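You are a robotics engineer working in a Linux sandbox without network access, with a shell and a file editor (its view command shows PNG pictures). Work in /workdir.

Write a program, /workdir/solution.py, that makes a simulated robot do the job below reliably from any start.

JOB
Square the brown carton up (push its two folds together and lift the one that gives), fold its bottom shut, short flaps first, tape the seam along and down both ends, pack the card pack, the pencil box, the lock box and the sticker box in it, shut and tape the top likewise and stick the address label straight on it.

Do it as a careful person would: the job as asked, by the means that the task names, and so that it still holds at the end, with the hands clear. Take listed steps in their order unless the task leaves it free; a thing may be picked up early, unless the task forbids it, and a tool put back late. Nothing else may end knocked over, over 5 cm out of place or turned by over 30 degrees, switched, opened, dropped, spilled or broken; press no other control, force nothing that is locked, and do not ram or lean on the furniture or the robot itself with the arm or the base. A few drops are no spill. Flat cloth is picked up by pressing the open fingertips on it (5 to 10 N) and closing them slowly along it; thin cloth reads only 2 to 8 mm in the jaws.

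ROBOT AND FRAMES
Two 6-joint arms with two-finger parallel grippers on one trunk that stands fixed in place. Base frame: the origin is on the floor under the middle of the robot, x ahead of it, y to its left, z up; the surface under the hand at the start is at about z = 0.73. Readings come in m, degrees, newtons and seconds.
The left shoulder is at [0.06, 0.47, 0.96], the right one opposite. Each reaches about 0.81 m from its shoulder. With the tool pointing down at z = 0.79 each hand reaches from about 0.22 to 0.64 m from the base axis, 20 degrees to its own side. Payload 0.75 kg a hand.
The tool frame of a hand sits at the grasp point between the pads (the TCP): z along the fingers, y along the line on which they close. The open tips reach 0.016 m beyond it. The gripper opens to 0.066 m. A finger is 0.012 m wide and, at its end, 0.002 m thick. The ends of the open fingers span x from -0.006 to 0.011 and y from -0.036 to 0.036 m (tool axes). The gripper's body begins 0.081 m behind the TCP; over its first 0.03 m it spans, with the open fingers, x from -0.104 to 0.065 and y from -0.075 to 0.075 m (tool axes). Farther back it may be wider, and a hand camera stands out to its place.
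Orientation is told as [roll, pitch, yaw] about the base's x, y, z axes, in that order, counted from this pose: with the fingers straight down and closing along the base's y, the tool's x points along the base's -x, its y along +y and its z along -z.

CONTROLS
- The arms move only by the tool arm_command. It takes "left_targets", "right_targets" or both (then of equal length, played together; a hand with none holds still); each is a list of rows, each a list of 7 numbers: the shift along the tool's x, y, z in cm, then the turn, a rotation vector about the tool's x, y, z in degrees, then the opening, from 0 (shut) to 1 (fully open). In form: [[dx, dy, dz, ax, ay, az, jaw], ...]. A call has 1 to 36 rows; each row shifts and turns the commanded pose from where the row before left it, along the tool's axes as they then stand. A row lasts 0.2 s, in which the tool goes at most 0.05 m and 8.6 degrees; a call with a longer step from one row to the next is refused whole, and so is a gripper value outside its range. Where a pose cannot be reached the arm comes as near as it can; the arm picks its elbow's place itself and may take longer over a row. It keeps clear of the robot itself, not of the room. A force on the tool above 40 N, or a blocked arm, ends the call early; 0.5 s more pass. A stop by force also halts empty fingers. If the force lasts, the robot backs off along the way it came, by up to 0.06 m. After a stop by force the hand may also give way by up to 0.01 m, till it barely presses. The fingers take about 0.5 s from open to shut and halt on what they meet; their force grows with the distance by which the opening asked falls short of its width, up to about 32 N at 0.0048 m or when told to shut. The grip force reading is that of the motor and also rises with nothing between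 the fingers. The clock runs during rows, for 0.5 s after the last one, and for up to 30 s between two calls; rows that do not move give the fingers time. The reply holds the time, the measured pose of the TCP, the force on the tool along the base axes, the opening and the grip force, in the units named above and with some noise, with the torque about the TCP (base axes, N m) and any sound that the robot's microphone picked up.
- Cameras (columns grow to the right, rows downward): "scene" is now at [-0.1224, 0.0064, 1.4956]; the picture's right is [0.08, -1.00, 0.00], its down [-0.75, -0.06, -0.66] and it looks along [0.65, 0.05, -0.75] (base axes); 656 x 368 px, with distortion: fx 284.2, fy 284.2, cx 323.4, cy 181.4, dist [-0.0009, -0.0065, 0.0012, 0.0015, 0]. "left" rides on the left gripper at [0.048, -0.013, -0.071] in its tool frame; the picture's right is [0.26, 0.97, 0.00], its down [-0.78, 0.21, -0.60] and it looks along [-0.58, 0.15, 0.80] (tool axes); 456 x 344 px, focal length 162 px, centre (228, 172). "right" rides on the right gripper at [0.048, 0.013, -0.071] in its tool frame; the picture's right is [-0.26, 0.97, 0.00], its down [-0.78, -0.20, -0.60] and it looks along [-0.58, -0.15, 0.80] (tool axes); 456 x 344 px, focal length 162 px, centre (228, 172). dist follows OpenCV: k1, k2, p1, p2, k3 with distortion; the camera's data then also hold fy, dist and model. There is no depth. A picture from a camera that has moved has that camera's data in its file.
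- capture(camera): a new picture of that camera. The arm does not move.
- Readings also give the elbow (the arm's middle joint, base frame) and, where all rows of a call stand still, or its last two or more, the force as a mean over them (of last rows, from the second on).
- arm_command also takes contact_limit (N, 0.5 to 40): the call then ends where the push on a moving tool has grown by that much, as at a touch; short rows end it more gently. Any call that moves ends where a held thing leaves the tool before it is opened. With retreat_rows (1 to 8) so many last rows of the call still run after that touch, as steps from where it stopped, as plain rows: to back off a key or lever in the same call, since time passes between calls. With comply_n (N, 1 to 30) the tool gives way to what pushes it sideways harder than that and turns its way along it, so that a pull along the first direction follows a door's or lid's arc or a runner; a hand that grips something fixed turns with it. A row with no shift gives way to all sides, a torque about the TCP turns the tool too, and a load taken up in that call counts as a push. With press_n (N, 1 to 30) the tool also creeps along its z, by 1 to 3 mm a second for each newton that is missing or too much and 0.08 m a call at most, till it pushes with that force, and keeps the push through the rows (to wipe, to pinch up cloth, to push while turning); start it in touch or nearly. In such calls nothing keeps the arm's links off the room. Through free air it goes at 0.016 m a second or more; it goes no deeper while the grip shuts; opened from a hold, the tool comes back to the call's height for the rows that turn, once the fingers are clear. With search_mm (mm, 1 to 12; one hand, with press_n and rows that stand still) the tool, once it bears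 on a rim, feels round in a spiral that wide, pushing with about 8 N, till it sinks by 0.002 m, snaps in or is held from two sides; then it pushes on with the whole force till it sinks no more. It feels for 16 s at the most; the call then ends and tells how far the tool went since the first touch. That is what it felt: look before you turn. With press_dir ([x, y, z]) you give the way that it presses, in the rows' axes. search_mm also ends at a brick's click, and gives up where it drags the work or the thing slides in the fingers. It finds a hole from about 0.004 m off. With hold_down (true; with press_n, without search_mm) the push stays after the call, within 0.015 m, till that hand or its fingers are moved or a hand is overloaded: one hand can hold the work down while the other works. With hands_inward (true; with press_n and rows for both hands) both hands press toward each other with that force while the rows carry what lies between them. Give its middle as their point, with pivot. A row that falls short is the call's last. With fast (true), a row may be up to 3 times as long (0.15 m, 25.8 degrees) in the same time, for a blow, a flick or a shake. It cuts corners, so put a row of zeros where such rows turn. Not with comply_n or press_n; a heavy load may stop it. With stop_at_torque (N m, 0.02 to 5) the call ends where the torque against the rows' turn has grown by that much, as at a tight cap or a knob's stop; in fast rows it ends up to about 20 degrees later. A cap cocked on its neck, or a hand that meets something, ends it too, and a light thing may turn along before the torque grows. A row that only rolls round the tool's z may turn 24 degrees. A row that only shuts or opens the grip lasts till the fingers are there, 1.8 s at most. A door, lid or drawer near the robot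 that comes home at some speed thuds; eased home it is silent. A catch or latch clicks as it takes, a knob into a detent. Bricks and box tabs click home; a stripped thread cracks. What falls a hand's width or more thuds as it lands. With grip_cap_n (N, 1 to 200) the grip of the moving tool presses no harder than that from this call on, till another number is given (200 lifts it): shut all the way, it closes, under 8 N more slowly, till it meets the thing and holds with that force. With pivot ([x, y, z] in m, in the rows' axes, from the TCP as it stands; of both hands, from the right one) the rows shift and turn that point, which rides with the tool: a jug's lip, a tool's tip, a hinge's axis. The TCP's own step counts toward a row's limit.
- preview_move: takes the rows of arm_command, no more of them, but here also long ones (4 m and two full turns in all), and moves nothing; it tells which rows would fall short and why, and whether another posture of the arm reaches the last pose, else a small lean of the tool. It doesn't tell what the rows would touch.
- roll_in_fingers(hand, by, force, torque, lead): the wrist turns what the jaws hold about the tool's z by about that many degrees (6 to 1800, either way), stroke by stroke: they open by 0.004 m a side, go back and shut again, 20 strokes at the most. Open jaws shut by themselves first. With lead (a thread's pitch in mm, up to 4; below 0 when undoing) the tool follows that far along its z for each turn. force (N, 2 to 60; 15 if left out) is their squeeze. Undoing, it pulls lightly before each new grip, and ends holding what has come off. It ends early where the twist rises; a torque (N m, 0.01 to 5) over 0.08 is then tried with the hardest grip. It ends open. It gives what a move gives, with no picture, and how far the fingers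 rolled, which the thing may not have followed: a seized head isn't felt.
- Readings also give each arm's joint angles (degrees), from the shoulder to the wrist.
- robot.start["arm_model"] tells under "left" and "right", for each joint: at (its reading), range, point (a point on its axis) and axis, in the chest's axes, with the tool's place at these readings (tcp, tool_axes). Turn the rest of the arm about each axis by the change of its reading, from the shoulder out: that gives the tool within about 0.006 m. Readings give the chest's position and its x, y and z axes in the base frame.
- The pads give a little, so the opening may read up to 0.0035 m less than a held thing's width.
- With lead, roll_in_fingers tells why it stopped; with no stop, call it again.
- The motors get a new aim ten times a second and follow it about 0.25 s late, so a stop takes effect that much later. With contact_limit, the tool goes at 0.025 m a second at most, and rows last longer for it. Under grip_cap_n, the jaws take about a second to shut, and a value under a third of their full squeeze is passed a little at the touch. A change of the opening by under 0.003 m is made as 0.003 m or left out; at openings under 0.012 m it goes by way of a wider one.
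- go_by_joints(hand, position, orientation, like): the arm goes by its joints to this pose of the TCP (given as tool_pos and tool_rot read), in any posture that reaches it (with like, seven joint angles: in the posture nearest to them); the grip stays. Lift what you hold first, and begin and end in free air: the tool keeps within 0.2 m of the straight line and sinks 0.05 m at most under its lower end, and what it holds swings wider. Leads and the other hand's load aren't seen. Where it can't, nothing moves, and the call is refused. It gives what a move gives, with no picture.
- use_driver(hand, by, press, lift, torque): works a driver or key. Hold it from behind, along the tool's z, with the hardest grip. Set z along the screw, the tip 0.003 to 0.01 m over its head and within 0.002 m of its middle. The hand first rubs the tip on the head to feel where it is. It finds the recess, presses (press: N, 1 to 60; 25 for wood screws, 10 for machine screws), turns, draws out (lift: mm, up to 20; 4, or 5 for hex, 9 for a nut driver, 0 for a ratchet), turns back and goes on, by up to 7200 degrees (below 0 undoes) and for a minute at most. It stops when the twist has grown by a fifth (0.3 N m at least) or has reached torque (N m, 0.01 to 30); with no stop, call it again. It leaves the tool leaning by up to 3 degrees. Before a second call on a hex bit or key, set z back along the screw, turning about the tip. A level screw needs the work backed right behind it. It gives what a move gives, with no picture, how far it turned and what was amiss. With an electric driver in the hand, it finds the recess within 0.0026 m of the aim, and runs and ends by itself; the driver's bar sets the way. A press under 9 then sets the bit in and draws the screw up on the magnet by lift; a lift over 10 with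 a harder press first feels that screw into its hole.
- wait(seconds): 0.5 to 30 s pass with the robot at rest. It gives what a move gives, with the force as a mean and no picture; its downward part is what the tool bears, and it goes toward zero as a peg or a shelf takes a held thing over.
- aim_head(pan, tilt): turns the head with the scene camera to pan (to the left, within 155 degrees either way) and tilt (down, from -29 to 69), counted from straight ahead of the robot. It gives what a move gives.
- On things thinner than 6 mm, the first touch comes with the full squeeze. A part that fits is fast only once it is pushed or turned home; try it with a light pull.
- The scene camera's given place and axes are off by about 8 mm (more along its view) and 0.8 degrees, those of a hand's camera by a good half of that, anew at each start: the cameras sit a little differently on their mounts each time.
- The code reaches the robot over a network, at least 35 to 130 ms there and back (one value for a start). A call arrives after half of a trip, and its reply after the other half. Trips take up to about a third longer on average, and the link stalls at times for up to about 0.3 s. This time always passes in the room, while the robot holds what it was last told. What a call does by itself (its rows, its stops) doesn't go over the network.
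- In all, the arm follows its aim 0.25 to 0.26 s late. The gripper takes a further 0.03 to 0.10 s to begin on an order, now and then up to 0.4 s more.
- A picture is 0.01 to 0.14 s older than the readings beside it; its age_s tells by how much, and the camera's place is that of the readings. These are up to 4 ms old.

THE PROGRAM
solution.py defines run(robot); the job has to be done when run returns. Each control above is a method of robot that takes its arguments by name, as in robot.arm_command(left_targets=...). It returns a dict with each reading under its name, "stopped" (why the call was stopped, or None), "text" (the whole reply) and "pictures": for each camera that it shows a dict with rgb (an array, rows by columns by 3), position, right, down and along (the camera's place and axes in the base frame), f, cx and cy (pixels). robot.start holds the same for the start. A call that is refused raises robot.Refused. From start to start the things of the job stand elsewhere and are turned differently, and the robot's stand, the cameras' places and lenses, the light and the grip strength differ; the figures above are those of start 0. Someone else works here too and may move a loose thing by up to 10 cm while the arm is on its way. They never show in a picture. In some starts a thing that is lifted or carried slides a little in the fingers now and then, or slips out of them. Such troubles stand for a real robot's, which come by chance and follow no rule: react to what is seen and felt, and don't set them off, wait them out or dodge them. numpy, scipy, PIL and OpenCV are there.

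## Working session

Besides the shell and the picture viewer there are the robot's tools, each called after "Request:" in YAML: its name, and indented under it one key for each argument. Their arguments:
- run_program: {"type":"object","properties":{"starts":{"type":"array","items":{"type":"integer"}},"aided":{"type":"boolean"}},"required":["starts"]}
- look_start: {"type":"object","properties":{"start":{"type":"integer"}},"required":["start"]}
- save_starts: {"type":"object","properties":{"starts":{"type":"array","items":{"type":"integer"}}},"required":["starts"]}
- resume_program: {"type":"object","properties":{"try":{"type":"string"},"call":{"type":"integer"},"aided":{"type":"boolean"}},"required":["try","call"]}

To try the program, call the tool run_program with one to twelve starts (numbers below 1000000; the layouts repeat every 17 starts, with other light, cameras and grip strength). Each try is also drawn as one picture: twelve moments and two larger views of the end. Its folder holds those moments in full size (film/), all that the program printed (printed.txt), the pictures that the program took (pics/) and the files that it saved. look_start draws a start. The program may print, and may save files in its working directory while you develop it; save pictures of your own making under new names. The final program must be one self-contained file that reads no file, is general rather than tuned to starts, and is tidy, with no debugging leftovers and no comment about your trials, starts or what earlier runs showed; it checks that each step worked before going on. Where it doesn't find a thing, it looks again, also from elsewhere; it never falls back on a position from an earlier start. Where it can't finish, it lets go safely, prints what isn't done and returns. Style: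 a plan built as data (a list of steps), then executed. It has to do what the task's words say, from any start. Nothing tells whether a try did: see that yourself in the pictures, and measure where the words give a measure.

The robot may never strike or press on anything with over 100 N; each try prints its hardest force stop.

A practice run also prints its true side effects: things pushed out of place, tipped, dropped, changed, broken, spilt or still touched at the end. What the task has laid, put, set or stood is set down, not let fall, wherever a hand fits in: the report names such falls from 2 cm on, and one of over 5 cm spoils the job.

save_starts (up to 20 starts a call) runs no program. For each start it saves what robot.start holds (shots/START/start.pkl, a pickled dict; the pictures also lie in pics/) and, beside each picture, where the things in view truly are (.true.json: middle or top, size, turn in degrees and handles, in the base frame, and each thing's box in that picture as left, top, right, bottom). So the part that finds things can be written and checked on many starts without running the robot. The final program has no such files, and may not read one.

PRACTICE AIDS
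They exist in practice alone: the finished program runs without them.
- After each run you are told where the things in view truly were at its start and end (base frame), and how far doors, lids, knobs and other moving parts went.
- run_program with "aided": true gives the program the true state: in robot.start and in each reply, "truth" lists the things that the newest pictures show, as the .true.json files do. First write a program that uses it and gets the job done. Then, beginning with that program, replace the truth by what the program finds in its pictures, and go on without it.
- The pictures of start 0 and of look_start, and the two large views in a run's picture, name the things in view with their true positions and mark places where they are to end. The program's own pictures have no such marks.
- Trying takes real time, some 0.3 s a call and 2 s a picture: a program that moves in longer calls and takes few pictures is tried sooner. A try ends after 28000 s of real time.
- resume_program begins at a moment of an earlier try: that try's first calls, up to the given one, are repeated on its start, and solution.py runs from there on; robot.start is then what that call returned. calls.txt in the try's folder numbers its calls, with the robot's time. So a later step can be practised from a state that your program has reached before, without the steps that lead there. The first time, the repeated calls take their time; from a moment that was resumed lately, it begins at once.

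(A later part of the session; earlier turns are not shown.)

```bash
cd /workdir && cat src/76_tape.py && cat src/90_plan.py
```

```text
# ---------------------------------------------------------------- taping

GUN_WEIGHT, GUN_MIDDLE = 4.0, np.array([0.03, -0.01, 0])
ROLLING_FORCE, HARDEST_ROLLING, END_WALL = 5.8, 8.5, HALF_LONG + BOARD
Face = namedtuple("Face", "normal level along raises play")  # raises: the handle's angle along the face; play: how far the jaws may give
FAR_WALL = Face(-Y, END_WALL, Z, ((0, 0.04), (81, 77)), 0.001)
TOP = Face(Z, LID, Y, ((-0.1, 0.03, 0.1), (56, 52, 40)), 0.002)
NEAR_WALL = Face(Y, END_WALL, Z, ((-0.01, 0.04), (36, 31)), 0.0026)
SEAM, TAIL = np.linspace(-0.099, 0.099, 12), LID - np.array([0.013, 0.035, 0.056])


def hold_gun(job, hold):
    job.gun_hold = hold
    job.hands.load["right"] = Load(GUN_WEIGHT, app(inv(hold), GUN_MIDDLE), app(inv(hold), GUN_POINTS))


def lying_grip(hands, place):
    """The grip on the lying gun that keeps the wrist farthest from its stops."""
    grips = {roll: raised(place, GUN_HEIGHT) @ gun_grip(roll) for roll in (0, 3, -3, 6, -6)}
    spare = lambda grip: min(8, *(hands.spare("right", raised(grip, up)) for up in (0, 0.04, 0.08)))
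    return grips[max(grips, key=lambda roll: spare(grips[roll]) - 0.3 * abs(roll))]


def take_gun(job):
    hands = job.hands
    if hands.load["right"].weight:
        return
    for _ in range(5):
        spot = job.spots["gun"] if "gun" in job.spots else job.look_for("gun", "right")
        hands.travel({"right": raised(lying_grip(hands, on_table(spot)), 0.075)}, {"right": 1})
        place = job.sight("right", "gun")
        grip = lying_grip(hands, place)
        if (apart(hands.aim["right"], raised(grip, 0.075)) > (0.022, 12)).any():
            continue
        hands.move({"right": raised(grip, 0.045)}, step=0.02)
        hands.settle("right")
        hands.move({"right": grip}, step=0.012)
        hands.grip({"right": 0})
        if abs(hands.gap("right") - HANDLE[1][1]) < 0.003:
            hold_gun(job, GUN_HANGING)
            job.gun_home = place if job.gun_home is None else job.gun_home
            job.note("gun", None)
            with suppress(Slipped):
                return hands.move({"right": raised(grip, 0.08)}, step=0.012)
        hands.grip({"right": 1})
        hands.move({"right": raised(grip, 0.075)}, step=0.02)
    raise Trouble("the tape gun would not be gripped")


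def put_gun_back(job):
    hands = job.hands
    take_gun(job)
    grip = lying_grip(hands, job.gun_home)
    hands.travel({"right": raised(grip, 0.1)})
    hands.settle("right", within=0.003)
    hands.move({"right": raised(grip, 0.012)}, step=0.012)
    hands.load["right"] = NO_LOAD
    hands.move({"right": pressing("right", grip, -2 * Z)}, step=0.005)
    hands.grip({"right": 1})
    hands.move({"right": raised(grip, 0.075)}, step=0.02)
    job.note("gun", spot_of(job.gun_home))
    job.sight("right", "gun")


def see_gun_in_hand(job):
    hands = job.hands
    views = [hands.view(name) for name in ("right", "scene")]
    hold = lambda values: nudged(job.gun_hold, values)
    fit = Fit(views, lambda values: roll_shape(hands.at("right") @ inv(hold(values))), np.zeros(6), [0.005, 0.001, 0.005, 1, 8, 1])
    if fit.score < 0.35 or not -0.003 < hands.gap("right") - HANDLE[1][1] < 0.012:
        raise Trouble("the tape gun does not sit in the hand as it should")
    hold_gun(job, hold(fit.values))


class Roller:
    """Rolls the gun over the carton with a steady force, which the wrist's moment tells."""

    def __init__(self, job):
        self.hands, self.place, self.seat = job.hands, place_of(job.carton), job.gun_hold
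        self.gap, self.face, self.steer = job.hands.gap("right"), FAR_WALL, np.zeros(3)
        self.touches = []  # how far off its face the roller has seemed to be while it pressed on

    def allow(self, by):
        """For this arm the carton lies that much farther along the seam than it is seen."""
        self.place = self.place @ T(by * Y)

    def moment(self):
        arm = self.hands.at("right")[:3, :3] @ self.hands.load["right"].middle
        return (self.hands.moment("right") - np.cross(arm, -GUN_WEIGHT * Z)) @ self.place[:3, 0]

    def hold(self):
        """Under load the handle turns between the fingers, and prises them apart."""
        turn = np.interp(self.hands.gap("right") - self.gap, (0, 0.0012, 0.0035, 0.006), (0, 7, 13.5, 19))
        return T(self.seat[:3, 3], rotm(Ry(-24) @ Z * turn * (1 if self.face is NEAR_WALL else -1)) @ self.seat[:3, :3])

    def middle(self):
        return app(inv(self.place) @ self.hands.at("right") @ inv(self.hold()), ROLLER)

    def force(self):
        return self.moment() / np.cross(self.middle() - app(inv(self.place), self.hands.at("right")[:3, 3]), self.face.normal)[0]

    def off(self):
        return self.middle() @ self.face.normal - self.face.level - ROLLER_RADIUS

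    def pose(self, face, station, off, more=0.0):
        """The hand's pose with the roller this far off a face and the handle raised so much more than usual."""
        x, y, z = (face.level + ROLLER_RADIUS + off) * face.normal + station * face.along + self.steer
        return gun_at(self.place, y, z, np.interp(station, *face.raises) + more, x) @ self.hold()

    def press(self, station, force):
        face = self.face
        push, roller = -force * self.place[:3, :3] @ face.normal, app(inv(self.hold()), ROLLER)
        pose = self.pose(face, station, np.clip(self.off(), -0.014, 0.02))
        self.hands.move({"right": pressing("right", pose, push, roller)}, step=0.008, turn=4)
        miss = (station * face.along - self.middle()) * (1 - np.abs(face.normal))
        self.steer = np.clip(self.steer + 0.4 * miss, -0.01, 0.01)

    def roll(self, face, stations):
        """Presses on at each station until tape is heard to come off the roll, or it is as hard as the carton and the jaws bear."""
        self.face, self.steer, asked = face, self.steer * X, 4.0
        for station in stations:
            since = len(self.hands.heard)
            for _ in range(8):
                self.press(station, asked)
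                felt, ripped = self.force(), "rip" in self.hands.heard[since:]
                strain = self.hands.gap("right") - self.gap - face.play
                most = np.interp(strain, (-0.0005, 0, 0.0006, 0.0016), (1, 0, 0, -1.5))
                asked = np.clip(asked + np.clip(0.6 * ((ROLLING_FORCE if ripped else HARDEST_ROLLING) - felt), -2, most), 3, 11)
                self.touches += [self.off()] * bool(felt > 3.5 or ripped)
                if face is TOP and station > 0.07 and felt < 2.5 and self.off() < -0.0075:
                    self.allow(self.middle()[1] - END_WALL - 0.006)  # it has run over the edge
                    break
                if self.off() < (-0.016 if face is TOP else -0.026):
                    raise Trouble("the carton has given way under the roller")
                if ripped or (felt > HARDEST_ROLLING - 1 or strain > 0) and abs(self.middle() @ face.along - station) < 0.007:
                    break
        self.steer = self.steer * X


def brace(job, x, y, face):
    """The left hand holds the carton down, and against the roller's push on this face."""
    place = place_of(job.carton)
    job.hands.move({"left": pressing("left", holding(place, x, y), 2.5 * place[:3, :3] @ face.normal - 16 * Z)}, step=0.01)


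def tape(job):
    hands = job.hands
    take_gun(job)
    if not job.held_shut:
        hands.travel({"left": holding(place_of(job.carton), -0.018, 0.04, 0.03)}, {"left": AJAR})
    hands.travel({"right": raised(Roller(job).pose(FAR_WALL, TAIL[1], 0.025), 0.08)})
    see_gun_in_hand(job)
    if not job.see_carton(shift=0.006, flaps=1):
        job.find_carton()
    if not job.held_shut or apart(hands.at("left"), holding(place_of(job.carton), -0.018, 0.04))[0] > 0.018:
        hold_down(job, -0.018, 0.04)
    job.held_shut = True
    roller = Roller(job)
    hands.move({"right": [raised(roller.pose(FAR_WALL, TAIL[1], 0.025), 0.08), roller.pose(FAR_WALL, TAIL[1], 0.012)]}, step=0.02)
    hands.settle("right", within=0.003)
    brace(job, -0.018, 0.04, FAR_WALL)
    roller.roll(FAR_WALL, TAIL[[1, 2, 1, 0]])
    hands.move({"right": [roller.pose(FAR_WALL, TAIL[0], 0.012), roller.pose(FAR_WALL, LID + 0.03, 0.01)]}, step=0.01, turn=4)
    brace(job, -0.018, 0.04, TOP)
    see_gun_in_hand(job)
    job.see_carton(shift=0.004, flaps=1)
    early, roller = np.clip(np.mean(roller.touches[:2] or [0.0]), -0.004, 0.011), Roller(job)
    roller.allow(-early - 0.001)
    hands.move({"right": roller.pose(TOP, SEAM[0], 0.008)}, step=0.01, turn=4)
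    roller.roll(TOP, SEAM[:5])
    hold_down(job, 0.052, 0.06)
    roller.allow(0.002)
    roller.roll(TOP, SEAM[5:])
    hands.move({"right": [roller.pose(TOP, END_WALL, 0.005), roller.pose(NEAR_WALL, LID + 0.016, 0.008), roller.pose(NEAR_WALL, TAIL[0], 0.01)]}, step=0.01, turn=4)
    hold_down(job, 0.0, 0.04)
    brace(job, 0.0, 0.04, NEAR_WALL)
    roller.roll(NEAR_WALL, TAIL)
    hands.move({"right": [roller.pose(NEAR_WALL, TAIL[1], 0.025, 10), roller.pose(NEAR_WALL, LID + 0.08, 0.03, 25)]}, step=0.012)
    job.held_shut, job.taped, job.maybe = False, True, []
    hands.move({"left": holding(place_of(job.carton), 0.01, 0.04, 0.06)})
    hands.rest("left")


def bare_spots(views, place, face, stations):
    """How many places along a face are seen, and in no picture redder or glossier than the card beside them."""
    middles = face.level * face.normal + np.outer(stations, face.along)
    points = app(place, middles[:, None] + np.outer((-0.046, -0.012, 0.012, 0.046), X))
    seen, taped = np.zeros((2, len(stations)), bool)
    for view in views:
        if unit(app(inv(place), view.place[:3, 3]) - middles.mean(0)) @ face.normal > 0.25:
            pixels = view.pixels(points)
            free = view.sample(view.free, pixels) > 0.9
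            shown = free[:, 1:3].all(1) & free[:, ::3].any(1)
            tones, beside = view.sample(view.tones, pixels), free[:, ::3, None] + 1e-6
            lighter, redder, _ = (tones[:, 1:3].mean(1) - (tones[:, ::3] * beside).sum(1) / beside.sum(1)).T
            seen, taped = seen | shown, taped | shown & (redder + lighter.clip(0) > 0.1)
    return int((seen & ~taped).sum())


def check_tape(job):
    hands, place = job.hands, place_of(job.carton)
    hands.look_at("right", app(place, [0, -END_WALL, TAIL[1]]), -place[:3, 1])
    views = [hands.view(name) for name in ("scene", *SIDE)]
    if not job.fit_carton(views, flaps=0.5):
        raise Trouble("the carton is not where it was")
    tail = LID - np.array([0.012, 0.03, 0.048])
    bare = [bare_spots(views, place_of(job.carton), *strip) for strip in ((FAR_WALL, tail), (TOP, 0.96 * SEAM), (NEAR_WALL, tail))]
    hands.rest("right")
    if any(bare):
        raise Trouble(f"the strip has bare places (far end, seam, near end: {bare})")


# ---------------------------------------------------------------- the plan

Step = namedtuple("Step", "name action back", defaults=(0,))  # after a trouble the work goes on from so many steps back
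PLAN = [
    Step("look over the table", survey),
    Step("choose where to work", choose_spots),
    Step("make room", make_room),
    Step("bring the flat carton into reach", slide_flat),
    Step("square the carton up", square_up, 1),
    Step("stand it bottom up", stand_up),
    Step("fold the bottom's short flaps", fold_short_flaps),
    Step("fold the bottom's long flaps", fold_long_flaps, 1),
    Step("take the tape gun", take_gun),
    Step("tape the bottom", tape),
    Step("put the gun back", put_gun_back),
    Step("check the bottom's strip", check_tape, 3),
    Step("keep the room free", make_room),
    Step("turn the carton over", turn_over),
    Step("spread its long flaps", spread_flaps),
    *(Step("pack the " + name, partial(pack, name=name)) for name in ITEMS),
    Step("fold the top's short flaps", fold_short_flaps),
    Step("fold the top's long flaps", fold_long_flaps, 1),
    Step("take the tape gun again", take_gun),
    Step("tape the top", tape),
    Step("put the gun away", put_gun_back),
    Step("check the top's strip", check_tape, 3),
    Step("take the label", take_label),
    Step("stick the label on", stick_label, 1),
    Step("rub the label down", rub_label),
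]
TRIES = 5


def come_clear(job):
    """A box in a hand goes back to its place. The empty hands draw back, but for a left hand that keeps the flaps shut or has the label."""
    hands = job.hands
    if job.carried and hands.load[job.carried[0]].weight:
        with suppress(Trouble, hands.robot.Refused):
            put_down(job, *job.carried)
    engaged = {"left": job.held_shut or job.label_yaw is not None, "right": False}
    free = [hand for hand in SIDE if not hands.load[hand].weight and not engaged[hand]]
    busy = [hand for hand in free if apart(hands.at(hand), pose_at(hand, REST[hand]))[0] > 0.03]
    if busy:
        with suppress(Trouble, hands.robot.Refused):
            hands.move({hand: hands.at(hand) for hand in busy}, {hand: max(hands.jaw[hand], 0.4) for hand in busy}, hold=2)
            steep = {hand: abs(hands.at(hand)[2, 2]) for hand in busy}
            hands.move({hand: hands.hovering(hand, backed(hands.at(hand), 0.04 * steep[hand]), 0.07 - 0.05 * steep[hand]) for hand in busy}, step=0.012)
    for hand in busy:
        with suppress(Trouble, hands.robot.Refused):
            hands.rest(hand)


def recover(job):
    come_clear(job)
    if job.carton and not job.held_shut:
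        with suppress(Trouble):
            job.find_carton(*job.maybe)


def carry_out(job, at=0):
    """Works through the plan; gives the steps that are not done."""
    troubles = [0] * len(PLAN)
    while at < len(PLAN):
        try:
            PLAN[at].action(job)
            at += 1
        except Exception as trouble:
            print(f"Trouble in the step '{PLAN[at].name}': {trouble}")
            troubles[at] += 1
            if troubles[at] == TRIES:
                break
            recover(job)
            at -= PLAN[at].back
    return PLAN[at:]


def let_go(job):
    """Leaves the table with empty hands."""
    if job.gun_home is not None and job.hands.load["right"].weight == GUN_WEIGHT:
        with suppress(Trouble, job.hands.robot.Refused):
            put_gun_back(job)
    job.held_shut = False
    come_clear(job)


def run(robot):
    job = Job(robot)
    undone = carry_out(job)
    let_go(job)
    print("Not done: " + "; ".join(step.name for step in undone) if undone else "The job is done.")
```

```bash
cd /workdir && cat src/60_holds.py src/62_sketches.py src/65_job.py
```

```text
# ---------------------------------------------------------------- where the hands go on the carton

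END = {"left": 1.0, "right": -1.0}
DIAGONAL, AJAR = 36.0, 0.12
TIP_CORNER = (-0.006, 0, 0.016)
ROLLER, ROLLER_RADIUS = np.array([0.136, -0.051, 0]), 0.0135
GUN_HANGING = T([-0.05, -0.018, -0.002], Ry(-41) @ DOWN @ Rz(180))


def fold_touch(flat, hand, y, z, lean):
    """Both fingertips against one fold of the flat carton. With their heels on the table, the lean sets how high they meet it."""
    heel = 0.015 * np.sin(np.radians(lean)) + (hand == "left") * np.interp(lean, (17, 27), (0, 0.005))
    return flat @ tip([0, y, max(z, heel)], Rz(-90 * END[hand]) @ Ry(-lean) @ DOWN, TIP_CORNER)


def opening(flat, angle, roll, leans, force):
    """Both hands pushing on the folds while the carton opens to this angle, rolled over its right lower crease."""
    crease = np.array([-HALF_LONG, BOARD])
    left = crease + (2 * HALF_LONG + BOARD) * Rz(roll)[:2, 0] - [0, 0.002 - roll * 0.0003]
    right = crease + (2 * HALF_WIDE + BOARD) * Rz(180 - angle + roll)[:2, 0] - [0, 0.006 - roll * 0.0003]
    push = flat[:3, :3] @ [0, *unit(left - right) * force]
    pushes = -push * [1, 1, 0] - (0.15 * force + np.interp(angle, (16, 35), (2.5, 0))) * Z, push
    return {hand: (fold_touch(flat, hand, *point, lean), push) for hand, point, lean, push in zip(SIDE, (left, right), leans, pushes)}


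def roof_pinch(skew, pitch=30):
    """The right hand on the upper bottom flap of the lying carton, in the carton's place; the flap bends with the pitch."""
    hinge = (HALF_WIDE + BOARD / 2) * Rz(skew)[:, 0] + [0, -0.005, LONG_HINGE]
    return T(hinge, Ry(pitch)) @ T((FLAP - 0.012) * Z, Ry(90) @ Rz(25) @ pointing(X, -Z))


def flap_pinch(place, flap, angle, skew=0.0, slack=0.0, firm=0.0):
    """The outer fingertip on a flap, whose end clears the inner finger by the slack; in a firm pinch the fingers lie along it.

    Gives the pose, the way that the finger pushes, and the jaws' opening.
    """
    along, reach, tilt, leans = {0: (-0.086, 0.05, -12 - 21 * firm, (25, 6, 22, 40, 40)),
                                 2: (-0.012 - 0.06 * firm, 0.056 - 0.031 * firm, 0, (25, 6, 20, 28, 28))}.get(flap, (0, 0.054, 0, (30, 6, 24, 43, 48)))
    lean = np.interp(angle, (-40, 0, 45, 90, 115), leans) * (1 - firm) - angle * firm
    across = np.radians(min(abs(angle + lean), 90))
    gap = BOARD * np.cos(across) + (FLAP - reach) * np.sin(across) + slack
    hinge = place @ T(turn=Rz(90 * flap - 90)) @ T([along, (HALF_WIDE, HALF_LONG)[flap % 2], (LONG_HINGE, SHORT_HINGE)[flap % 2]], Rz(skew))
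    pose = hinge @ tip(Rx(angle) @ [0, BOARD, reach], Rx(-lean) @ Ry(tilt) @ DOWN, (0, gap / 2, 0.016))
    return pose @ T(turn=Rz(180 * (flap > 0))), -hinge[:3, :3] @ Rx(angle) @ Y, gap / WIDE_OPEN


def toggle(place, x, y, z, lean=33, away=0):
    """The right hand's open fingers over both short flaps, leaning over the right wall."""
    return place @ tip([x, y, SHORT_HINGE + z], Rx(away) @ Ry(-lean) @ DOWN)


def straddling(place):
    """The right hand's open fingers, one on each long flap."""
    return place @ tip([0, -0.012, LID], Rz(-90) @ DOWN)


def holding(place, x, y, z=0.0, lean=72):
    """The left hand's lower finger on the shut flaps: either steep, on its tip, or flat, on its back. In between, its tip digs in."""
    return place @ tip([x, y, LID + z + 0.004 * (lean > 60)], Rz(-90) @ Rx(-lean) @ Ry(-12) @ DOWN, (0, AJAR * WIDE_OPEN / 2, 0.016))


def item_grip(turn, pitch, along=0.0, height=0.005):
    """The fingers on the long sides of a box, in the box's place."""
    return T(turn=Rz(turn)) @ tip([along, 0, height + 0.006 * abs(np.sin(np.radians(pitch)))], Ry(pitch) @ DOWN)


def stack_place(place, y, height):
    """The place of a box in the carton, so far along the seam; its x leads toward the middle."""
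    return place @ T([0, y, 2 * BOARD - ON_BOTTOM + height], Rz(-90 * np.sign(y)))


def spreading(place, hand, angle):
    """Shut fingers inside a long flap, pushing it outward to this angle; the left hand has the right flap."""
    side = place @ T(turn=Rz(90 + 90 * END[hand]))
    return side @ tip([HALF_WIDE, 0, LONG_HINGE] + Ry(-angle) @ [-0.004, 0, 0.058], Rx(12 - 12 * END[hand]) @ Ry(12) @ DOWN)


def gun_grip(roll):
    """The right hand on the gun's handle, so aslant that the handle's tail soon rests against the hand."""
    return T([-0.05, -0.017, -0.002], Rx(roll) @ Ry(-36) @ DOWN @ Rz(180))


def gun_at(place, y, z, raise_by, x=0.0):
    """The gun's place with its roller's middle there and its handle raised toward the near end."""
    turn = np.array([-Y, Z, -X]).T @ Rz(-raise_by)
    return place @ T(np.array([x, y, z]) - turn @ ROLLER, turn)


def corner_grip(line, hand, roll, pitch, off=0.0):
    """Open fingers round an upright edge of the carton; the line's x runs through two such edges."""
    end = END[hand]
    turn = pointing(-end * X, end * Y)
    turn = turn if turn[2, 0] > 0 else turn @ Rz(180)
    return line @ T(turn=Rx(-roll)) @ T([end * 0.102, 0, 0], Rz(DIAGONAL - 45)) @ tip([end * off, 0, 0], Ry(-end * pitch) @ turn)


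# ---------------------------------------------------------------- the room that the steps take up

Sketch = namedtuple("Sketch", "poses points feet")
FLAP_HANDS = ("left", "left", "right", "right")
FOLD_LEANS = {"left": 13, "right": 31}
OPENING = np.array([[35, 0, 20, 20, 12], [80, 0, 45, 10, 8], [105, 12, 55, 0, 8], [135, 25, 70, 0, 8], [110, 8, 60, 0, 6], [85, 0, 50, 0, 2]])
LYING_SKEW = -20.0
TOGGLE_OUT = ((0.032, -0.005, 0.005, 25, 5), (0.012, -0.015, 0.04, 15, 10), (-0.005, -0.03, 0.075, 12, 15), (-0.01, -0.04, 0.12, 12, 15))
STANDING, SPREAD = T([0.012, 0.009, 0], Rz(-45)), -27.0
FLIP_HEIGHT, FLIP_PITCH = 0.022, 26.0
STACKS = {"card pack": (0.0505, None), "pencil box": (-0.0505, None), "lock box": (-0.041, "pencil box"), "sticker box": (0.041, "card pack")}
GUN_POINTS = np.vstack([box_points(raised(place, -TABLE - GUN_HEIGHT), size) for place, size in boxes_of("gun", [0, 0, 0])])


def sketch(poses, points, feet):
    """What a step takes up round the origin of its spot: (hand, pose, jaw), further points, and points that need the table under them."""
    return Sketch([pose[:2] for pose in poses], np.vstack([hand_points(*pose[1:]) for pose in poses] + points), feet)


def carton_points(turn, height, flaps=OPEN, skew=0.0, lying=False):
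    return box_points(*carton_box(Carton([0, 0, turn], skew, flaps, height, lying))) - TABLE * Z


def diagonal(spot, height, flipped=False):
    """The line through two upright edges of the carton round which it is turned over."""
    return raised(on_table(spot), height) @ T(turn=Rz(90 + (DIAGONAL if flipped else -DIAGONAL)))


def popping_sketch():
    poses = [(hand, fold_touch(T(), hand, y, z, FOLD_LEANS[hand]), 0.7) for hand, y in zip(SIDE, (0.123, -0.275)) for z in (0.002, 0.05)]
    poses.append(("left", shifted(fold_touch(T(), "left", 0.08, 0.012, FOLD_LEANS["left"]), -0.02 * X), 0.7))
    return sketch(poses, [box_points(FLAT_MIDDLE, FLAT_SIZE)], rectangle(FLAT_MIDDLE, (0.07, 0.36)))


def opening_sketch():
    poses = [(hand, pose, 0.7) for angle, roll, *leans, force in OPENING[1:] for hand, (pose, _) in opening(T(), angle, roll, leans, force).items()]
    pinch = raised(place_of(Carton([0, 0, 0], LYING_SKEW, OPEN, ON_FLAPS, True)), -TABLE) @ roof_pinch(LYING_SKEW)
    poses += [("right", shifted(pinch, by), 1) for by in ([0, 0, 0], [-0.028, 0, -0.025])]
    return sketch(poses, [carton_points(0, ON_FLAPS, skew=LYING_SKEW, lying=True)], rectangle(T(), (0.13, 0.21)))


def working_sketch():
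    poses, points = [], [carton_points(turn, ON_FLAPS) for turn in (-45, -30, -15, 0)]
    for height, rest in ((ON_FLAPS, 0), (ON_BOTTOM, SPREAD)):
        place = T(height * Z)
        poses += [(hand, flap_pinch(place, flap, angle)[0], 0.5) for flap, hand in enumerate(FLAP_HANDS) for angle in ((rest, 92), (0, 112))[flap % 2]]
        poses += [("left", flap_pinch(place, 0, angle, firm=1)[0], 0.5) for angle in (rest, 45)]
        poses += [("right", toggle(place, 0.045, 0, -0.02), 1), ("left", holding(place, -0.018, 0.04), 0), ("left", holding(place, 0.045, 0.06), 0)]
        guns = [gun_at(place, *at) for at in ((-0.135, 0.07, 82), (-0.12, 0.005, 82), (0, 0.06, 55), (0.121, 0.045, 30), (0.121, 0.01, 30))]
        poses += [("right", gun @ GUN_HANGING, 0.33) for gun in guns]
        points += [app(gun, GUN_POINTS) for gun in guns] + [carton_points(0, height, (rest, 0, rest, 0))]
    line = raised(diagonal([0, 0, 0], ON_FLAPS - FLIP_HEIGHT), -TABLE)
    poses += [(hand, corner_grip(line, hand, 0, FLIP_PITCH, off), 1) for hand in SIDE for off in (0, 0.04)]
    stood = raised(STANDING, ON_FLAPS)
    poses += [("right", stood @ roof_pinch(LYING_SKEW, 0), 1), ("left", flap_pinch(stood, 1, 0, LYING_SKEW)[0], 1)]
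    return sketch(poses, points, rectangle(T(), (0.07, 0.14)))


def packing_sketch():
    place, line = T(ON_BOTTOM * Z), raised(diagonal([0, 0, 0], ON_BOTTOM + FLIP_HEIGHT, True), -TABLE)
    poses = [(hand, corner_grip(line, hand, 180, -FLIP_PITCH, off), 1) for hand in SIDE for off in (0, 0.04)]
    poses += [("left", stack_place(place, y, 0.06) @ item_grip(0, 10, 0.014), 1) for y in (0.05, -0.05)]
    poses += [(hand, spreading(place, hand, angle), 0) for hand in SIDE for angle in (0, -70)]
    poses += [(FLAP_HANDS[flap], flap_pinch(place, flap, 0)[0], 1) for flap in (1, 3)]
    return sketch(poses, [carton_points(turn, ON_BOTTOM) for turn in (0, 30)], rectangle(T(), (0.07, 0.12)))


SKETCHES = {"popping": popping_sketch(), "opening": opening_sketch(), "working": working_sketch(), "packing": packing_sketch()}


# ---------------------------------------------------------------- what is known of the table

THINGS = ("flat", "gun", "feeder", *ITEMS)
UNSEEN = {"things": [(on_table([0.45, 0, 0]), (0.56, 1.4, 0.08))], "leaflet": [(on_table([0.7, -0.2, 0]), (0.22, 0.6, 0.3))]}


class Job:
    def __init__(self, robot):
        self.hands = Hands(robot)
        self.hands.room = dict(UNSEEN)
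        self.spots, self.chosen = {}, {}
        self.creased = self.held_shut = self.taped = False  # how far the carton's upper side has got
        self.maybe = []  # the states in which a trouble may leave the carton
        self.table = self.carton = self.carried = self.gun_home = self.gun_hold = self.label_yaw = None

    def note(self, name, spot):
        """Takes down where a thing lies; None when it has left the table."""
        if spot is None:
            self.spots.pop(name, None)
            self.hands.room.pop(name, None)
        else:
            self.spots[name], self.hands.room[name] = np.array(spot, float), boxes_of(name, spot)

    def note_carton(self, carton=None, **changes):
        self.carton = (carton or self.carton)._replace(**changes)
        self.hands.room["carton"] = [carton_box(self.carton)]

    def outlooks(self, *free):
        """Sets of views: from where the cameras are, then with the free hands at other places."""
        yield [self.hands.view(name) for name in ("scene", *free)]
        for k in (None, 1, 3, 5):
            try:
                self.hands.travel({hand: pose_at(hand, REST[hand] if k is None else SURVEY[hand][k]) for hand in free})
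            except Trouble:
                continue
            yield [self.hands.view(name) for name in ("scene", *free)]

    def look_for(self, name, *free):
        """A thing that turns up far from where it was has to be seen there twice."""
        last = self.spots.get(name)
        expected = [] if last is None else [(last, 0.14)]
        for views in self.outlooks(*free):
            spot = find(views, name, last)
            if spot is not None:
                if any(np.linalg.norm((spot - other)[:2]) < within for other, within in expected):
                    self.note(name, spot)
                    return spot
                expected.append((spot, 0.025))
        raise Trouble(f"the {name} is nowhere to be seen")

    def sight(self, hand, name):
        """The place in which a hand will meet a thing, as its camera sees it from close by. A box may have tumbled onto another side."""
        view, spot, item = self.hands.view(hand), self.spots[name], ITEMS.get(name)
        fit = lambda shape, turn=0: Fit([view], lambda values: shape(values[:3]), [*spot[:2], spot[2] + turn, 0], (0.008, 0.008, 4, 0.005),
                                        lambda values: [raised(view.place, values[3])])
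        merit = lambda fit: fit.score * (fit.seen + 2) / max(fit.seen + 0.5, 6)
        best = fit(partial(shape_of, name))
        for size, turn in itertools.product(item.ways_to_lie(), range(0, 180, 15)) if item and merit(best) < 0.8 else ():
            other = fit(lambda spot: box_shape(on_table(spot), size), turn)
            if merit(other) > max(0.83, merit(best)):
                best, item.size = other, size
        if merit(best) < 0.65:
            return on_table(self.look_for(name, hand))
        self.note(name, best.values[:3])
        return raised(on_table(best.values[:3]), -best.values[3])

    def see_carton(self, *cameras, **doubts):
        return self.fit_carton([self.hands.view(name) for name in ("scene", *cameras)], **doubts)

    def fit_carton(self, views, **doubts):
        """Makes the carton's last state more exact; False if it isn't there."""
        score, carton = carton_fit(views, self.carton, **doubts)
        if score > 0.4:
            self.note_carton(carton)
        return score > 0.4

    def confirm_carton(self):
        """For the moment before a touch: the carton may have been moved while the hands were on their way."""
        if carton_fit([self.hands.view("scene")], self.carton, 0.004, 2, 4)[0] < 0.4:
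            raise Trouble("the carton is not where it was")

    def find_carton(self, *states):
        """Looks for the carton all round where it was, in its last state or one of these."""
        views = [self.hands.view(name) for name in ("scene", *SIDE)]
        steps = np.arange(-5, 6) * 0.035
        guesses = [state._replace(spot=np.add(state.spot, move)) for state in (self.carton, *states)
                   for move in itertools.product(steps, steps, range(-60, 61, 20))]
        far = lambda carton: np.linalg.norm((carton.spot - self.carton.spot) / (1, 1, 500))
        guesses.sort(key=lambda carton: 0.4 * far(carton) - views[0].share(views[0].smooth, panels_of(carton)))
        fittest = lambda fits: max(fits, key=lambda fit: fit[0])
        fits = [carton_fit(views[:1], carton, 0.016, 5, 12) for carton in (self.carton, *states, *guesses[:50])]
        best = fittest(carton_fit(views, carton, 0.006, 4, 8) for _, carton in sorted(fits, key=lambda fit: -fit[0])[:6])
        for state, move in itertools.product((self.carton, *states), ((0, 0), (0.04, 0), (-0.04, 0), (0, 0.04), (0, -0.04))):
            best = fittest([best, carton_fit(views, state._replace(spot=best[1].spot + [*move, 0]), 0.016, 5, 12)])
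        for flap, angle in itertools.product((0, 2, 1, 3), (-25, 0, 25, 50, 70)):
            score, bent = carton_fit(views, best[1]._replace(flaps=np.where(np.arange(4) == flap, angle, best[1].flaps)), 0.004, 2, 8)
            best = (score, bent) if score > best[0] + 0.03 else best
        if best[0] < 0.45:
            raise Trouble("the carton is nowhere to be seen")
        self.note_carton(best[1]._replace(flaps=SHUT) if self.taped else best[1])

    def on_top(self, points):
        """How far points keep inside the table's edge."""
        return (app(inv(self.table), points)[:, :2] * [1, -1]).min()

    def room_at(self, drawn, spot):
        """The room that a sketch laid at a spot leaves to each thing and to the robot's own limits."""
        place = on_table(spot)
        points = app(place, drawn.points)
        room = {name: min(box_distance(points, *box).min() for box in self.hands.room[name]) for name in self.spots if name != "flat"}
        room["reach"] = 0.003 * min(self.hands.spare(hand, place @ pose) for hand, pose in drawn.poses)
        room["robot"] = min(off_the_robot(hand_points(place @ pose, 1)) for _, pose in drawn.poses) + 0.012
        room["table"] = self.on_top(app(place, drawn.feet))
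        return room

    def merit(self, drawn, spot):
        """Up to 2 cm of room counts; a box that has to be moved aside costs a little."""
        room = self.room_at(drawn, spot)
        fixed = np.minimum([value for name, value in room.items() if name not in ITEMS], 0.02)
        return fixed.min() + 0.1 * fixed.sum() - 0.0015 * sum(room.get(name, 1) < 0.012 for name in ITEMS)

    def choose(self, stage, xs, ys, turns, cost=lambda spot: 0):
        spots = map(np.array, itertools.product(xs, ys, turns))
        self.chosen[stage] = max(spots, key=lambda spot: self.merit(SKETCHES[stage], spot) - cost(spot))

    def reserved(self):
        """Points that the coming stages will take up, down at the small boxes' height."""
        coming = self.chosen if not self.carton or self.carton.lying else ("working", "packing")
        places = [(on_table(self.chosen[stage]), SKETCHES[stage]) for stage in coming]
        if "flat" in self.spots:
            places.append((mix(on_table(self.spots["flat"]), on_table(self.chosen["popping"]), 0.5), sketch([], [box_points(FLAT_MIDDLE, FLAT_SIZE)], None)))
        return np.vstack([app(place, drawn.points[drawn.points[:, 2] < 0.055]) for place, drawn in places])


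def survey(job):
    """Finds all things, and tunes the arms and cameras to them."""
    hands = job.hands
    hands.call("aim_head", pan=-6, tilt=50)
    hands.rest()
    views = [hands.view("scene")]
    for stations in zip(*SURVEY.values()):
        hands.travel({hand: pose_at(hand, joints) for hand, joints in zip(SIDE, stations)})
        views += [hands.view(hand) for hand in SIDE]
    spots = {name: spot for name in THINGS for spot in [find(views[:1], name)] if spot is not None}
    spots = tune(hands, views, spots)
    job.table = find_table(views[0])
    spots.update(feeder=find(views[:1], "feeder"), leaflet=find_leaflet(views[0]))
    for name in THINGS:
        if spots.get(name) is None:
            spots[name] = job.look_for(name, *SIDE)
    hands.room = {"leaflet": UNSEEN["leaflet"]} if spots["leaflet"] is None else {}
    for name, spot in spots.items():
        job.note(name, spot)
```

```bash
cd /workdir && cat src/50_hands.py src/45_carton.py
```

```text
# ---------------------------------------------------------------- moving the hands

REST = {"left": np.array([15.0, -15, 120, 10, 65, 0]), "right": np.array([15.0, -15, 120, 10, 65, 0])}
Load = namedtuple("Load", "weight middle points")
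NO_LOAD = Load(0.0, np.zeros(3), np.zeros((0, 3)))


def rows_between(a, b, step, turn):
    return max(1, int(np.ceil(max(apart(a, b) / (step, turn)) - 1e-6)))


def joint_line(hand, *stations):
    """Poses along straight lines in joint space."""
    poses = []
    for a, b in zip(stations, stations[1:]):
        count = 1 + int(max(np.abs(b - a).max() / 9, *apart(pose_at(hand, a), pose_at(hand, b)) / (0.036, 7.2)))
        poses += [pose_at(hand, a + (b - a) * share) for share in shares(count)]
    return poses


def winding_way(first, last, free):
    """Grows a tree of free postures from each end till the two meet; gives the corners of the way, or None."""
    random, trees = np.random.default_rng(0), [{tuple(first): None}, {tuple(last): None}]
    line = lambda a, b: map(tuple, np.linspace(a, b, 2 + int(np.abs(np.subtract(a, b)).max() / 4))[1:])

    def grow(tree, toward):
        node = min(tree, key=lambda node: np.linalg.norm(np.subtract(node, toward)))
        for step in itertools.takewhile(free, line(node, toward)):
            tree.setdefault(step, node)
            node = step
        return node

    def branch(tree, node):
        return [] if node is None else [node, *branch(tree, tree[node])]

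    for k in range(400):
        tree, opposite = trees[k % 2], trees[1 - k % 2]
        meeting = grow(tree, first + (last - first) * random.uniform(-0.1, 1.1) + random.normal(size=6) * 28)
        if grow(opposite, meeting) == meeting:
            way, corners = branch(trees[0], meeting)[::-1] + branch(trees[1], meeting)[1:], [0]
            while corners[-1] < len(way) - 1:
                at = corners[-1]
                corners.append(next(to for to in range(len(way) - 1, at, -1) if to == at + 1 or all(map(free, line(way[at], way[to])))))
            return [np.array(way[at]) for at in corners]


class Hands:
    """Moves the arms. Poses here are true ones: the joints' offsets and friction are allowed for."""

    def __init__(self, robot):
        self.robot, self.reading, self.heard = robot, robot.start, ""
        self.offsets = {hand: np.zeros(6) for hand in SIDE}
        self.mount = {hand: inv(self.read(hand)) @ camera_place(robot.start["pictures"][hand]) for hand in SIDE}
        self.camera_error = {camera: np.zeros(6) for camera in ("scene", *SIDE)}
        self.sent = {hand: self.read(hand) for hand in SIDE}
        self.aim = dict(self.sent)
        self.jaw = {hand: min(1.0, self.gap(hand) / WIDE_OPEN) for hand in SIDE}
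        self.heading = {hand: np.zeros(6) for hand in SIDE}
        self.trim = {hand: np.zeros(6) for hand in SIDE}
        self.load = {hand: NO_LOAD for hand in SIDE}
        self.room, self.adrift = {}, set(SIDE)

    # readings

    def read(self, hand):
        turn = Rotation.from_euler("xyz", self.reading[hand + "_tool_rot"], degrees=True).as_matrix()
        return T(self.reading[hand + "_tool_pos"], turn @ DOWN)

    def true(self, hand, read_pose, offsets=None):
        joints, load = joints_for(hand, read_pose)[0], self.load[hand]
        flex = JOINT_FLEX * joint_torques(hand, joints, -load.weight * Z, load.middle)
        return pose_at(hand, joints + flex + (self.offsets[hand] if offsets is None else offsets))

    def at(self, hand):
        return self.true(hand, self.read(hand))

    def tips(self, hand):
        return app(self.at(hand), 0.016 * Z)

    def gap(self, hand):
        return self.reading[hand + "_finger_gap"]

    def force(self, hand):
        return np.array(self.reading[hand + "_ft_force"])

    def moment(self, hand):
        return np.array(self.reading[hand + "_moment"])

    def call(self, control, **arguments):
        reply = getattr(self.robot, control)(**arguments)
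        if "left_tool_pos" in reply:
            self.reading = reply
        self.heard += " " + str(reply.get("heard", ""))
        return reply

    # pictures

    def camera(self, name, told, error=None, offsets=None):
        """Where a camera truly is when it is told to be there."""
        error = self.camera_error[name] if error is None else error
        if name == "scene":
            return nudged(told, error)
        return self.true(name, told @ inv(self.mount[name]), offsets) @ nudged(self.mount[name], error)

    def view(self, name):
        picture = self.call("capture", camera=name)["pictures"][name]
        view = View(picture, self.camera(name, camera_place(picture)))
        view.name, view.told = name, camera_place(picture)
        return view

    # moves

    def anchor(self, hand):
        """Makes sure that the robot's commanded pose is the one on record; for a hand in free air."""
        angles = Rotation.from_matrix(self.sent[hand][:3, :3] @ DOWN).as_euler("xyz", degrees=True)
        with suppress(self.robot.Refused):
            self.call("go_by_joints", hand=hand, position=self.sent[hand][:3, 3].tolist(), orientation=angles.tolist(),
                      like=self.reading[hand + "_joint angles"])
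            self.adrift.discard(hand)

    def halted(self, hand):
        """After a stop the robot commands what keeps the hand where it is."""
        self.aim[hand], self.heading[hand], self.trim[hand] = self.at(hand), np.zeros(6), np.zeros(6)
        self.sent[hand] = self.orders(hand, [self.aim[hand]])[0]
        self.adrift.add(hand)

    def orders(self, hand, poses):
        """The poses to command so that the hand truly follows these."""
        before, heading, load, out = joints_for(hand, self.aim[hand])[0], self.heading[hand], self.load[hand], []
        for pose in poses:
            joints, spare = joints_for(hand, pose)
            if spare < -6 or np.abs(joints - before).max() > 200:
                raise Trouble(f"the {hand} arm cannot reach {pose[:3, 3].round(3)} that way")
            heading = np.clip(heading + (joints - before) / 0.3, -1, 1)
            bearing = (JOINT_GIVE + JOINT_FLEX) * joint_torques(hand, joints, load.weight * Z, load.middle)
            bearing += JOINT_SAG * joint_torques(hand, joints, Z, -0.1 * Z)
            extra = JOINT_LAG * heading + bearing + self.trim[hand] - self.offsets[hand]
            out.append(pose_at(hand, joints + extra))
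            before = joints
        self.heading[hand] = heading
        return out

    def play(self, paths, jaws=None, jolts=0, **options):
        """Runs one pose a row for each hand; a jaw is one value or one a row. False if more force stops came than the jolts allowed."""
        count = max(map(len, paths.values()))
        padded = lambda values: list(values) + [values[-1]] * (count - len(values))
        jaws = {hand: padded(np.atleast_1d((jaws or {}).get(hand, self.jaw[hand]))) for hand in paths}
        orders = {hand: self.orders(hand, padded(poses)) for hand, poses in paths.items()}
        done = 0
        while done < count:
            rows, last, source = {hand: [] for hand in paths}, dict(self.sent), []
            for k in range(done, count):
                parts = max(rows_between(last[hand], orders[hand][k], 0.049, 8.5) for hand in paths)
                if source and len(source) + parts > 36:
                    break
                for hand in paths:
                    start = last[hand]
                    for share in shares(parts):
                        pose = mix(start, orders[hand][k], share)
                        change, last[hand] = inv(last[hand]) @ pose, pose
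                        rows[hand].append([*map(float, change[:3, 3] * 100), *map(float, rotv(change[:3, :3])), float(jaws[hand][k])])
                source += [k] * parts
            reply = self.call("arm_command", **{hand + "_targets": rows[hand] for hand in paths}, **options)
            self.sent, done = last, source[-1] + 1
            self.jaw.update({hand: jaws[hand][done - 1] for hand in paths})
            short = [key.split()[0] for key in reply if "out of reach" in key]
            for hand in paths if reply["stopped"] else short:
                self.halted(hand)
            if short:
                raise Trouble(f"the {short[0]} arm fell short of its aim")
            jolts -= bool(reply["stopped"]) and "held thing left" not in reply["stopped"]
            if jolts < 0:
                return False
            for hand in paths:
                if reply["stopped"] and hand in reply["stopped"].split(":")[0] and self.load[hand].weight:
                    self.load[hand] = NO_LOAD
                    raise Slipped(f"what the {hand} hand carried has slipped out of its fingers")
            if reply["stopped"]:
                done = source[int(reply["stopped"].split("row ")[1].split()[0].strip(":")) - 1]
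        self.aim.update({hand: poses[-1] for hand, poses in paths.items()})
        return True

    def move(self, ways, jaws=None, step=0.035, turn=7.0, hold=0, **options):
        """Straight lines through the poses; the hands keep in step from pose to pose."""
        ways = {hand: [way] if isinstance(way, np.ndarray) else list(way) for hand, way in ways.items()}
        paths = {hand: [self.aim[hand]] for hand in ways}
        for k in range(max(map(len, ways.values()))):
            goals = {hand: way[min(k, len(way) - 1)] for hand, way in ways.items()}
            count = max(rows_between(paths[hand][-1], goal, step, turn) for hand, goal in goals.items())
            for hand, goal in goals.items():
                start = paths[hand][-1]
                paths[hand] += [mix(start, goal, share) for share in shares(count)]
        if not self.play({hand: path[1:] + path[-1:] * hold for hand, path in paths.items()}, jaws, **options):
            raise Trouble("a move was stopped by a force")

    def grip(self, jaws, force=200):
        rows = 3 if force > 30 else 6
        self.play({hand: [self.aim[hand]] * rows for hand in jaws}, jaws, grip_cap_n=force)

    def settle(self, *hands, within=0.002):
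        """Takes out what the hands still miss their aim by; for hands in free air."""
        for doubt in (0.5, 0.0):
            off = [hand for hand in hands if np.linalg.norm(self.tips(hand) - app(self.aim[hand], 0.016 * Z)) > within]
            for hand in off:
                miss = joints_for(hand, self.aim[hand])[0] - joints_for(hand, self.at(hand))[0]
                reversal = (np.sign(miss) - self.heading[hand]) * (np.abs(miss) > 0.15)
                self.heading[hand] = self.heading[hand] + reversal
                self.trim[hand] = np.clip(self.trim[hand] + miss * (np.abs(miss) > 0.15) - doubt * reversal * JOINT_LAG, -3, 3)
            if off:
                self.play({hand: [self.aim[hand]] for hand in off})

    # free ways

    def points(self, hand, pose, jaw=None):
        return np.vstack([hand_points(pose, self.jaw[hand] if jaw is None else jaw), app(pose, self.load[hand].points)])

    def spare(self, hand, pose):
        """How many degrees the joints keep from their ends."""
        joints, spare = joints_for(hand, pose)
        return min(spare + 4, joints_for(hand, pose_at(hand, joints - self.offsets[hand]))[1])

    def hovering(self, hand, pose, by):
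        """The pose raised by this much, leaning toward the shoulder as far as the arm needs to reach it."""
        point = app(pose, 0.016 * Z) + by * Z
        axis = unit(np.cross(Z, shoulder(hand) - point))
        poses = [tip(point, rotm(axis * lean) @ pose[:3, :3]) for lean in range(0, 31, 3)]
        return max(poses, key=lambda pose: min(self.spare(hand, pose), 8))

    def clearance(self, hand, poses, jaw=None, ignore=(), other=None):
        """The least room along the poses: from the table, the robot, the things on the table and the other hand."""
        own = np.vstack([self.points(hand, pose, jaw) for pose in poses])
        joints = [joints_for(hand, pose)[0] for pose in poses]
        arm = np.vstack([forearm_points(hand, angles) for angles in joints])
        room = [min(self.spare(hand, pose) for pose in poses) * 0.006, 0.001 * (85 - np.abs(np.diff(joints, axis=0)).max(initial=0)),
                own[:, 2].min() - TABLE + 0.012, off_the_robot(own) + 0.012]
        for name, boxes in self.room.items():
            for box in boxes if name not in ignore else ():
                room += [box_distance(own, *box).min(), box_distance(arm, *box).min() - 0.03]
        if other is not None:
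            theirs = self.points(OTHER[hand], other)
            their_arm = forearm_points(OTHER[hand], joints_for(OTHER[hand], other)[0])
            room += [cdist(own, theirs).min() - 0.025, cdist(own, their_arm).min() - 0.04, cdist(arm, theirs).min() - 0.04]
        return min(room)

    def route(self, hand, goal, jaw, ignore=(), other=None):
        """The shortest of many ways to the goal that keeps clear of everything known."""
        start = self.aim[hand]
        other = self.aim[OTHER[hand]] if other is None else other
        room = lambda poses: self.clearance(hand, poses, jaw, ignore, other)
        ends = [(end, room([end]) - 0.002) for end in (start, goal)]
        slack = lambda pose: room([pose]) - min(0.022, *(there + 0.3 * apart(pose, end)[0] for end, there in ends))
        first, last = joints_for(hand, start)[0], joints_for(hand, goal)[0]
        random = np.random.default_rng(0)
        near = lambda pose, back, up: joints_for(hand, raised(backed(pose, back), up))[0]
        exits = [(0, 0), (0, 0.05), (0.04, 0.02), (0, 0.1), (0.06, 0.08), (0, 0.17)]
        middles = [[], [REST[hand]], [(first + last) / 2 - [12, 12, 0, 0, 0, 0]]]
        middles += [[(first + last) / 2 + random.normal(size=6) * [18, 18, 18, 25, 20, 25]] for _ in range(8)]
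        ways = [[first, *([near(start, *a)] if any(a) else []), *middle, *([near(goal, *b)] if any(b) else []), last]
                for a in exits for b in exits for middle in middles]
        ways.sort(key=lambda way: np.abs(np.diff(way, axis=0) * [2, 2, 1.5, 1, 1, 1]).max(1).sum())
        best = (-np.inf, None)
        for way in ways:
            poses, least = joint_line(hand, *way), 0.0
            for pose in poses[::-1]:
                least = min(least, slack(pose))
                if least < best[0]:
                    break
            if least >= 0:
                return poses
            if least > best[0]:
                best = (least, poses)
        if best[0] < -0.004:
            within = lambda joints: (np.abs(joints - JOINT_RANGE.mean(1)) < np.ptp(JOINT_RANGE, axis=1) / 2).all()
            way = winding_way(first, last, lambda joints: within(joints) and slack(pose_at(hand, joints)) > -0.003)
            if way:
                return joint_line(hand, *way)
        if best[0] < -0.012:
            raise Trouble(f"no free way for the {hand} hand to {goal[:3, 3].round(3)}")
        return best[1]

    def travel(self, goals, jaws=None, ignore=()):
        """Takes the hands through free air to their goals, together where their ways keep apart."""
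        jaws = jaws or {}
        wide = {hand: max(self.jaw[hand], jaws.get(hand, 0)) for hand in goals}
        for hand in goals:
            self.trim[hand] = np.zeros(6)
        batches = [{hand: None} for hand in goals]
        if len(goals) == 2:
            paths = {hand: self.route(hand, goal, wide[hand], ignore, goals[OTHER[hand]]) for hand, goal in goals.items()}
            pairs = [[path[min(k, len(path) - 1)] for path in paths.values()] for k in range(max(map(len, paths.values())))]
            if all(cdist(*map(self.points, paths, pair)).min() > 0.05 for pair in pairs):
                batches = [paths]
        for batch in batches:
            paths = {hand: path or self.route(hand, goals[hand], wide[hand], ignore) for hand, path in batch.items()}
            if not self.play(paths, jaws):
                raise Trouble("a hand met something on its way")
        for hand in self.adrift & set(goals):
            self.anchor(hand)

    def look_at(self, hand, point, normal):
        """Takes a hand's camera to where it has the squarest view of a point on a face."""
        sights = []
        for yaw, pitch, far, column in itertools.product(range(-160, 180, 20), (-30, -15, 0, 15, 30), (0.2, 0.26), (-0.7, -0.35, 0, 0.35, 0.7)):
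            turn = Rz(yaw) @ Ry(-pitch) @ DOWN @ self.mount[hand][:3, :3]
            ray = turn @ unit([column, -0.45, 1])
            sights.append((ray @ normal + 0.1 * abs(column), T(point - far * ray, turn) @ inv(self.mount[hand])))
        for slant, pose in sorted(sights, key=lambda sight: sight[0]):
            if slant < -0.25 and self.spare(hand, pose) > 8 and self.clearance(hand, [pose], other=self.aim[OTHER[hand]]) > 0.03:
                with suppress(Trouble):
                    return self.travel({hand: pose}, {hand: 0})

    def rest(self, *hands):
        goals = {hand: pose_at(hand, REST[hand]) for hand in hands or SIDE}
        self.travel({hand: goal for hand, goal in goals.items() if not np.allclose(self.aim[hand], goal)})


# ---------------------------------------------------------------- the opened carton

# Its place is the middle of its four walls: y along the seam toward the near end, x toward the left long wall.
HALF_WIDE, HALF_LONG, FLAP = 0.075, 0.105, 0.076
SHORT_HINGE, LONG_HINGE, LID, BOARD = 0.042, 0.046, 0.049, 0.004
ON_FLAPS, ON_BOTTOM = LONG_HINGE + FLAP, LID
Carton = namedtuple("Carton", "spot skew flaps height lying", defaults=(False,))
OPEN, SHUT = (0.0,) * 4, (90.0,) * 4  # the upper flaps: left, near, right, far; inward counts up


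def place_of(carton):
    if carton.lying:
        skew = np.radians(carton.skew)
        return on_table(carton.spot) @ T([0, HALF_WIDE * np.sin(skew), BOARD + HALF_WIDE * np.cos(skew)], Ry(-90))
    return raised(on_table(carton.spot), carton.height)


def panels_of(carton, like=None):
    """Walls and flaps as parallelograms, each beginning with its hinge; without the short flaps if the long ones cover them in the like state."""
    covered_up = min((like or carton).flaps[::2]) >= 75
    across, along = HALF_WIDE * Rz(carton.skew)[:, 0] + BOARD / 2 * X, (HALF_LONG + BOARD / 2) * Y
    corners = np.array([across - along, across + along, along - across, -across - along])
    panels = []
    for k, angle in enumerate(np.radians(carton.flaps)):
        start, end, hinge = corners[k], corners[(k + 1) % 4], (LONG_HINGE, SHORT_HINGE)[k % 2] * Z
        run = unit(end - start)
        panels.append([start - hinge, end - hinge, end + hinge, start + hinge])
        swings = [(hinge, np.cos(angle) * Z + np.sin(angle) * np.cross(Z, run))] if not (k % 2 and covered_up) else []
        for level, way in swings + ([(-hinge, -Z)] if carton.height == ON_FLAPS else []):
            a, b = start + level + BOARD * run * (k % 2), end + level - BOARD * run * (k % 2)
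            panels.append([a, b, b + FLAP * way, a + FLAP * way])
    return app(place_of(carton), panels)


def carton_shape(carton, like=None):
    panels = panels_of(carton, like)
    return outline(panels), panels


def carton_fit(views, carton, shift=0.01, skew=1.0, flaps=3.0):
    """How well the carton fits the views near this state, and the state that fits best; the numbers tell how sure this one is."""
    state = lambda values: carton._replace(spot=values[:3], skew=values[3], flaps=tuple(values[4:]))
    fit = Fit(views, lambda values: carton_shape(state(values), carton), [*carton.spot, carton.skew, *carton.flaps],
              [shift, shift, shift * 400, skew, *np.broadcast_to(flaps, 4)])
    smooth = views[0].share(views[0].smooth, panels_of(state(fit.values)))
    return fit.score * (fit.seen >= 20) * min(1, smooth / 0.22), state(fit.values)


def carton_box(carton):
    place = on_table(carton.spot)
    points = app(inv(place), panels_of(carton).reshape(-1, 3))
    low, high = points.min(0), points.max(0)
    return place @ T((low + high) / 2 * [1, 1, 0]), (*(high - low + BOARD)[:2], high[2] + BOARD)
```

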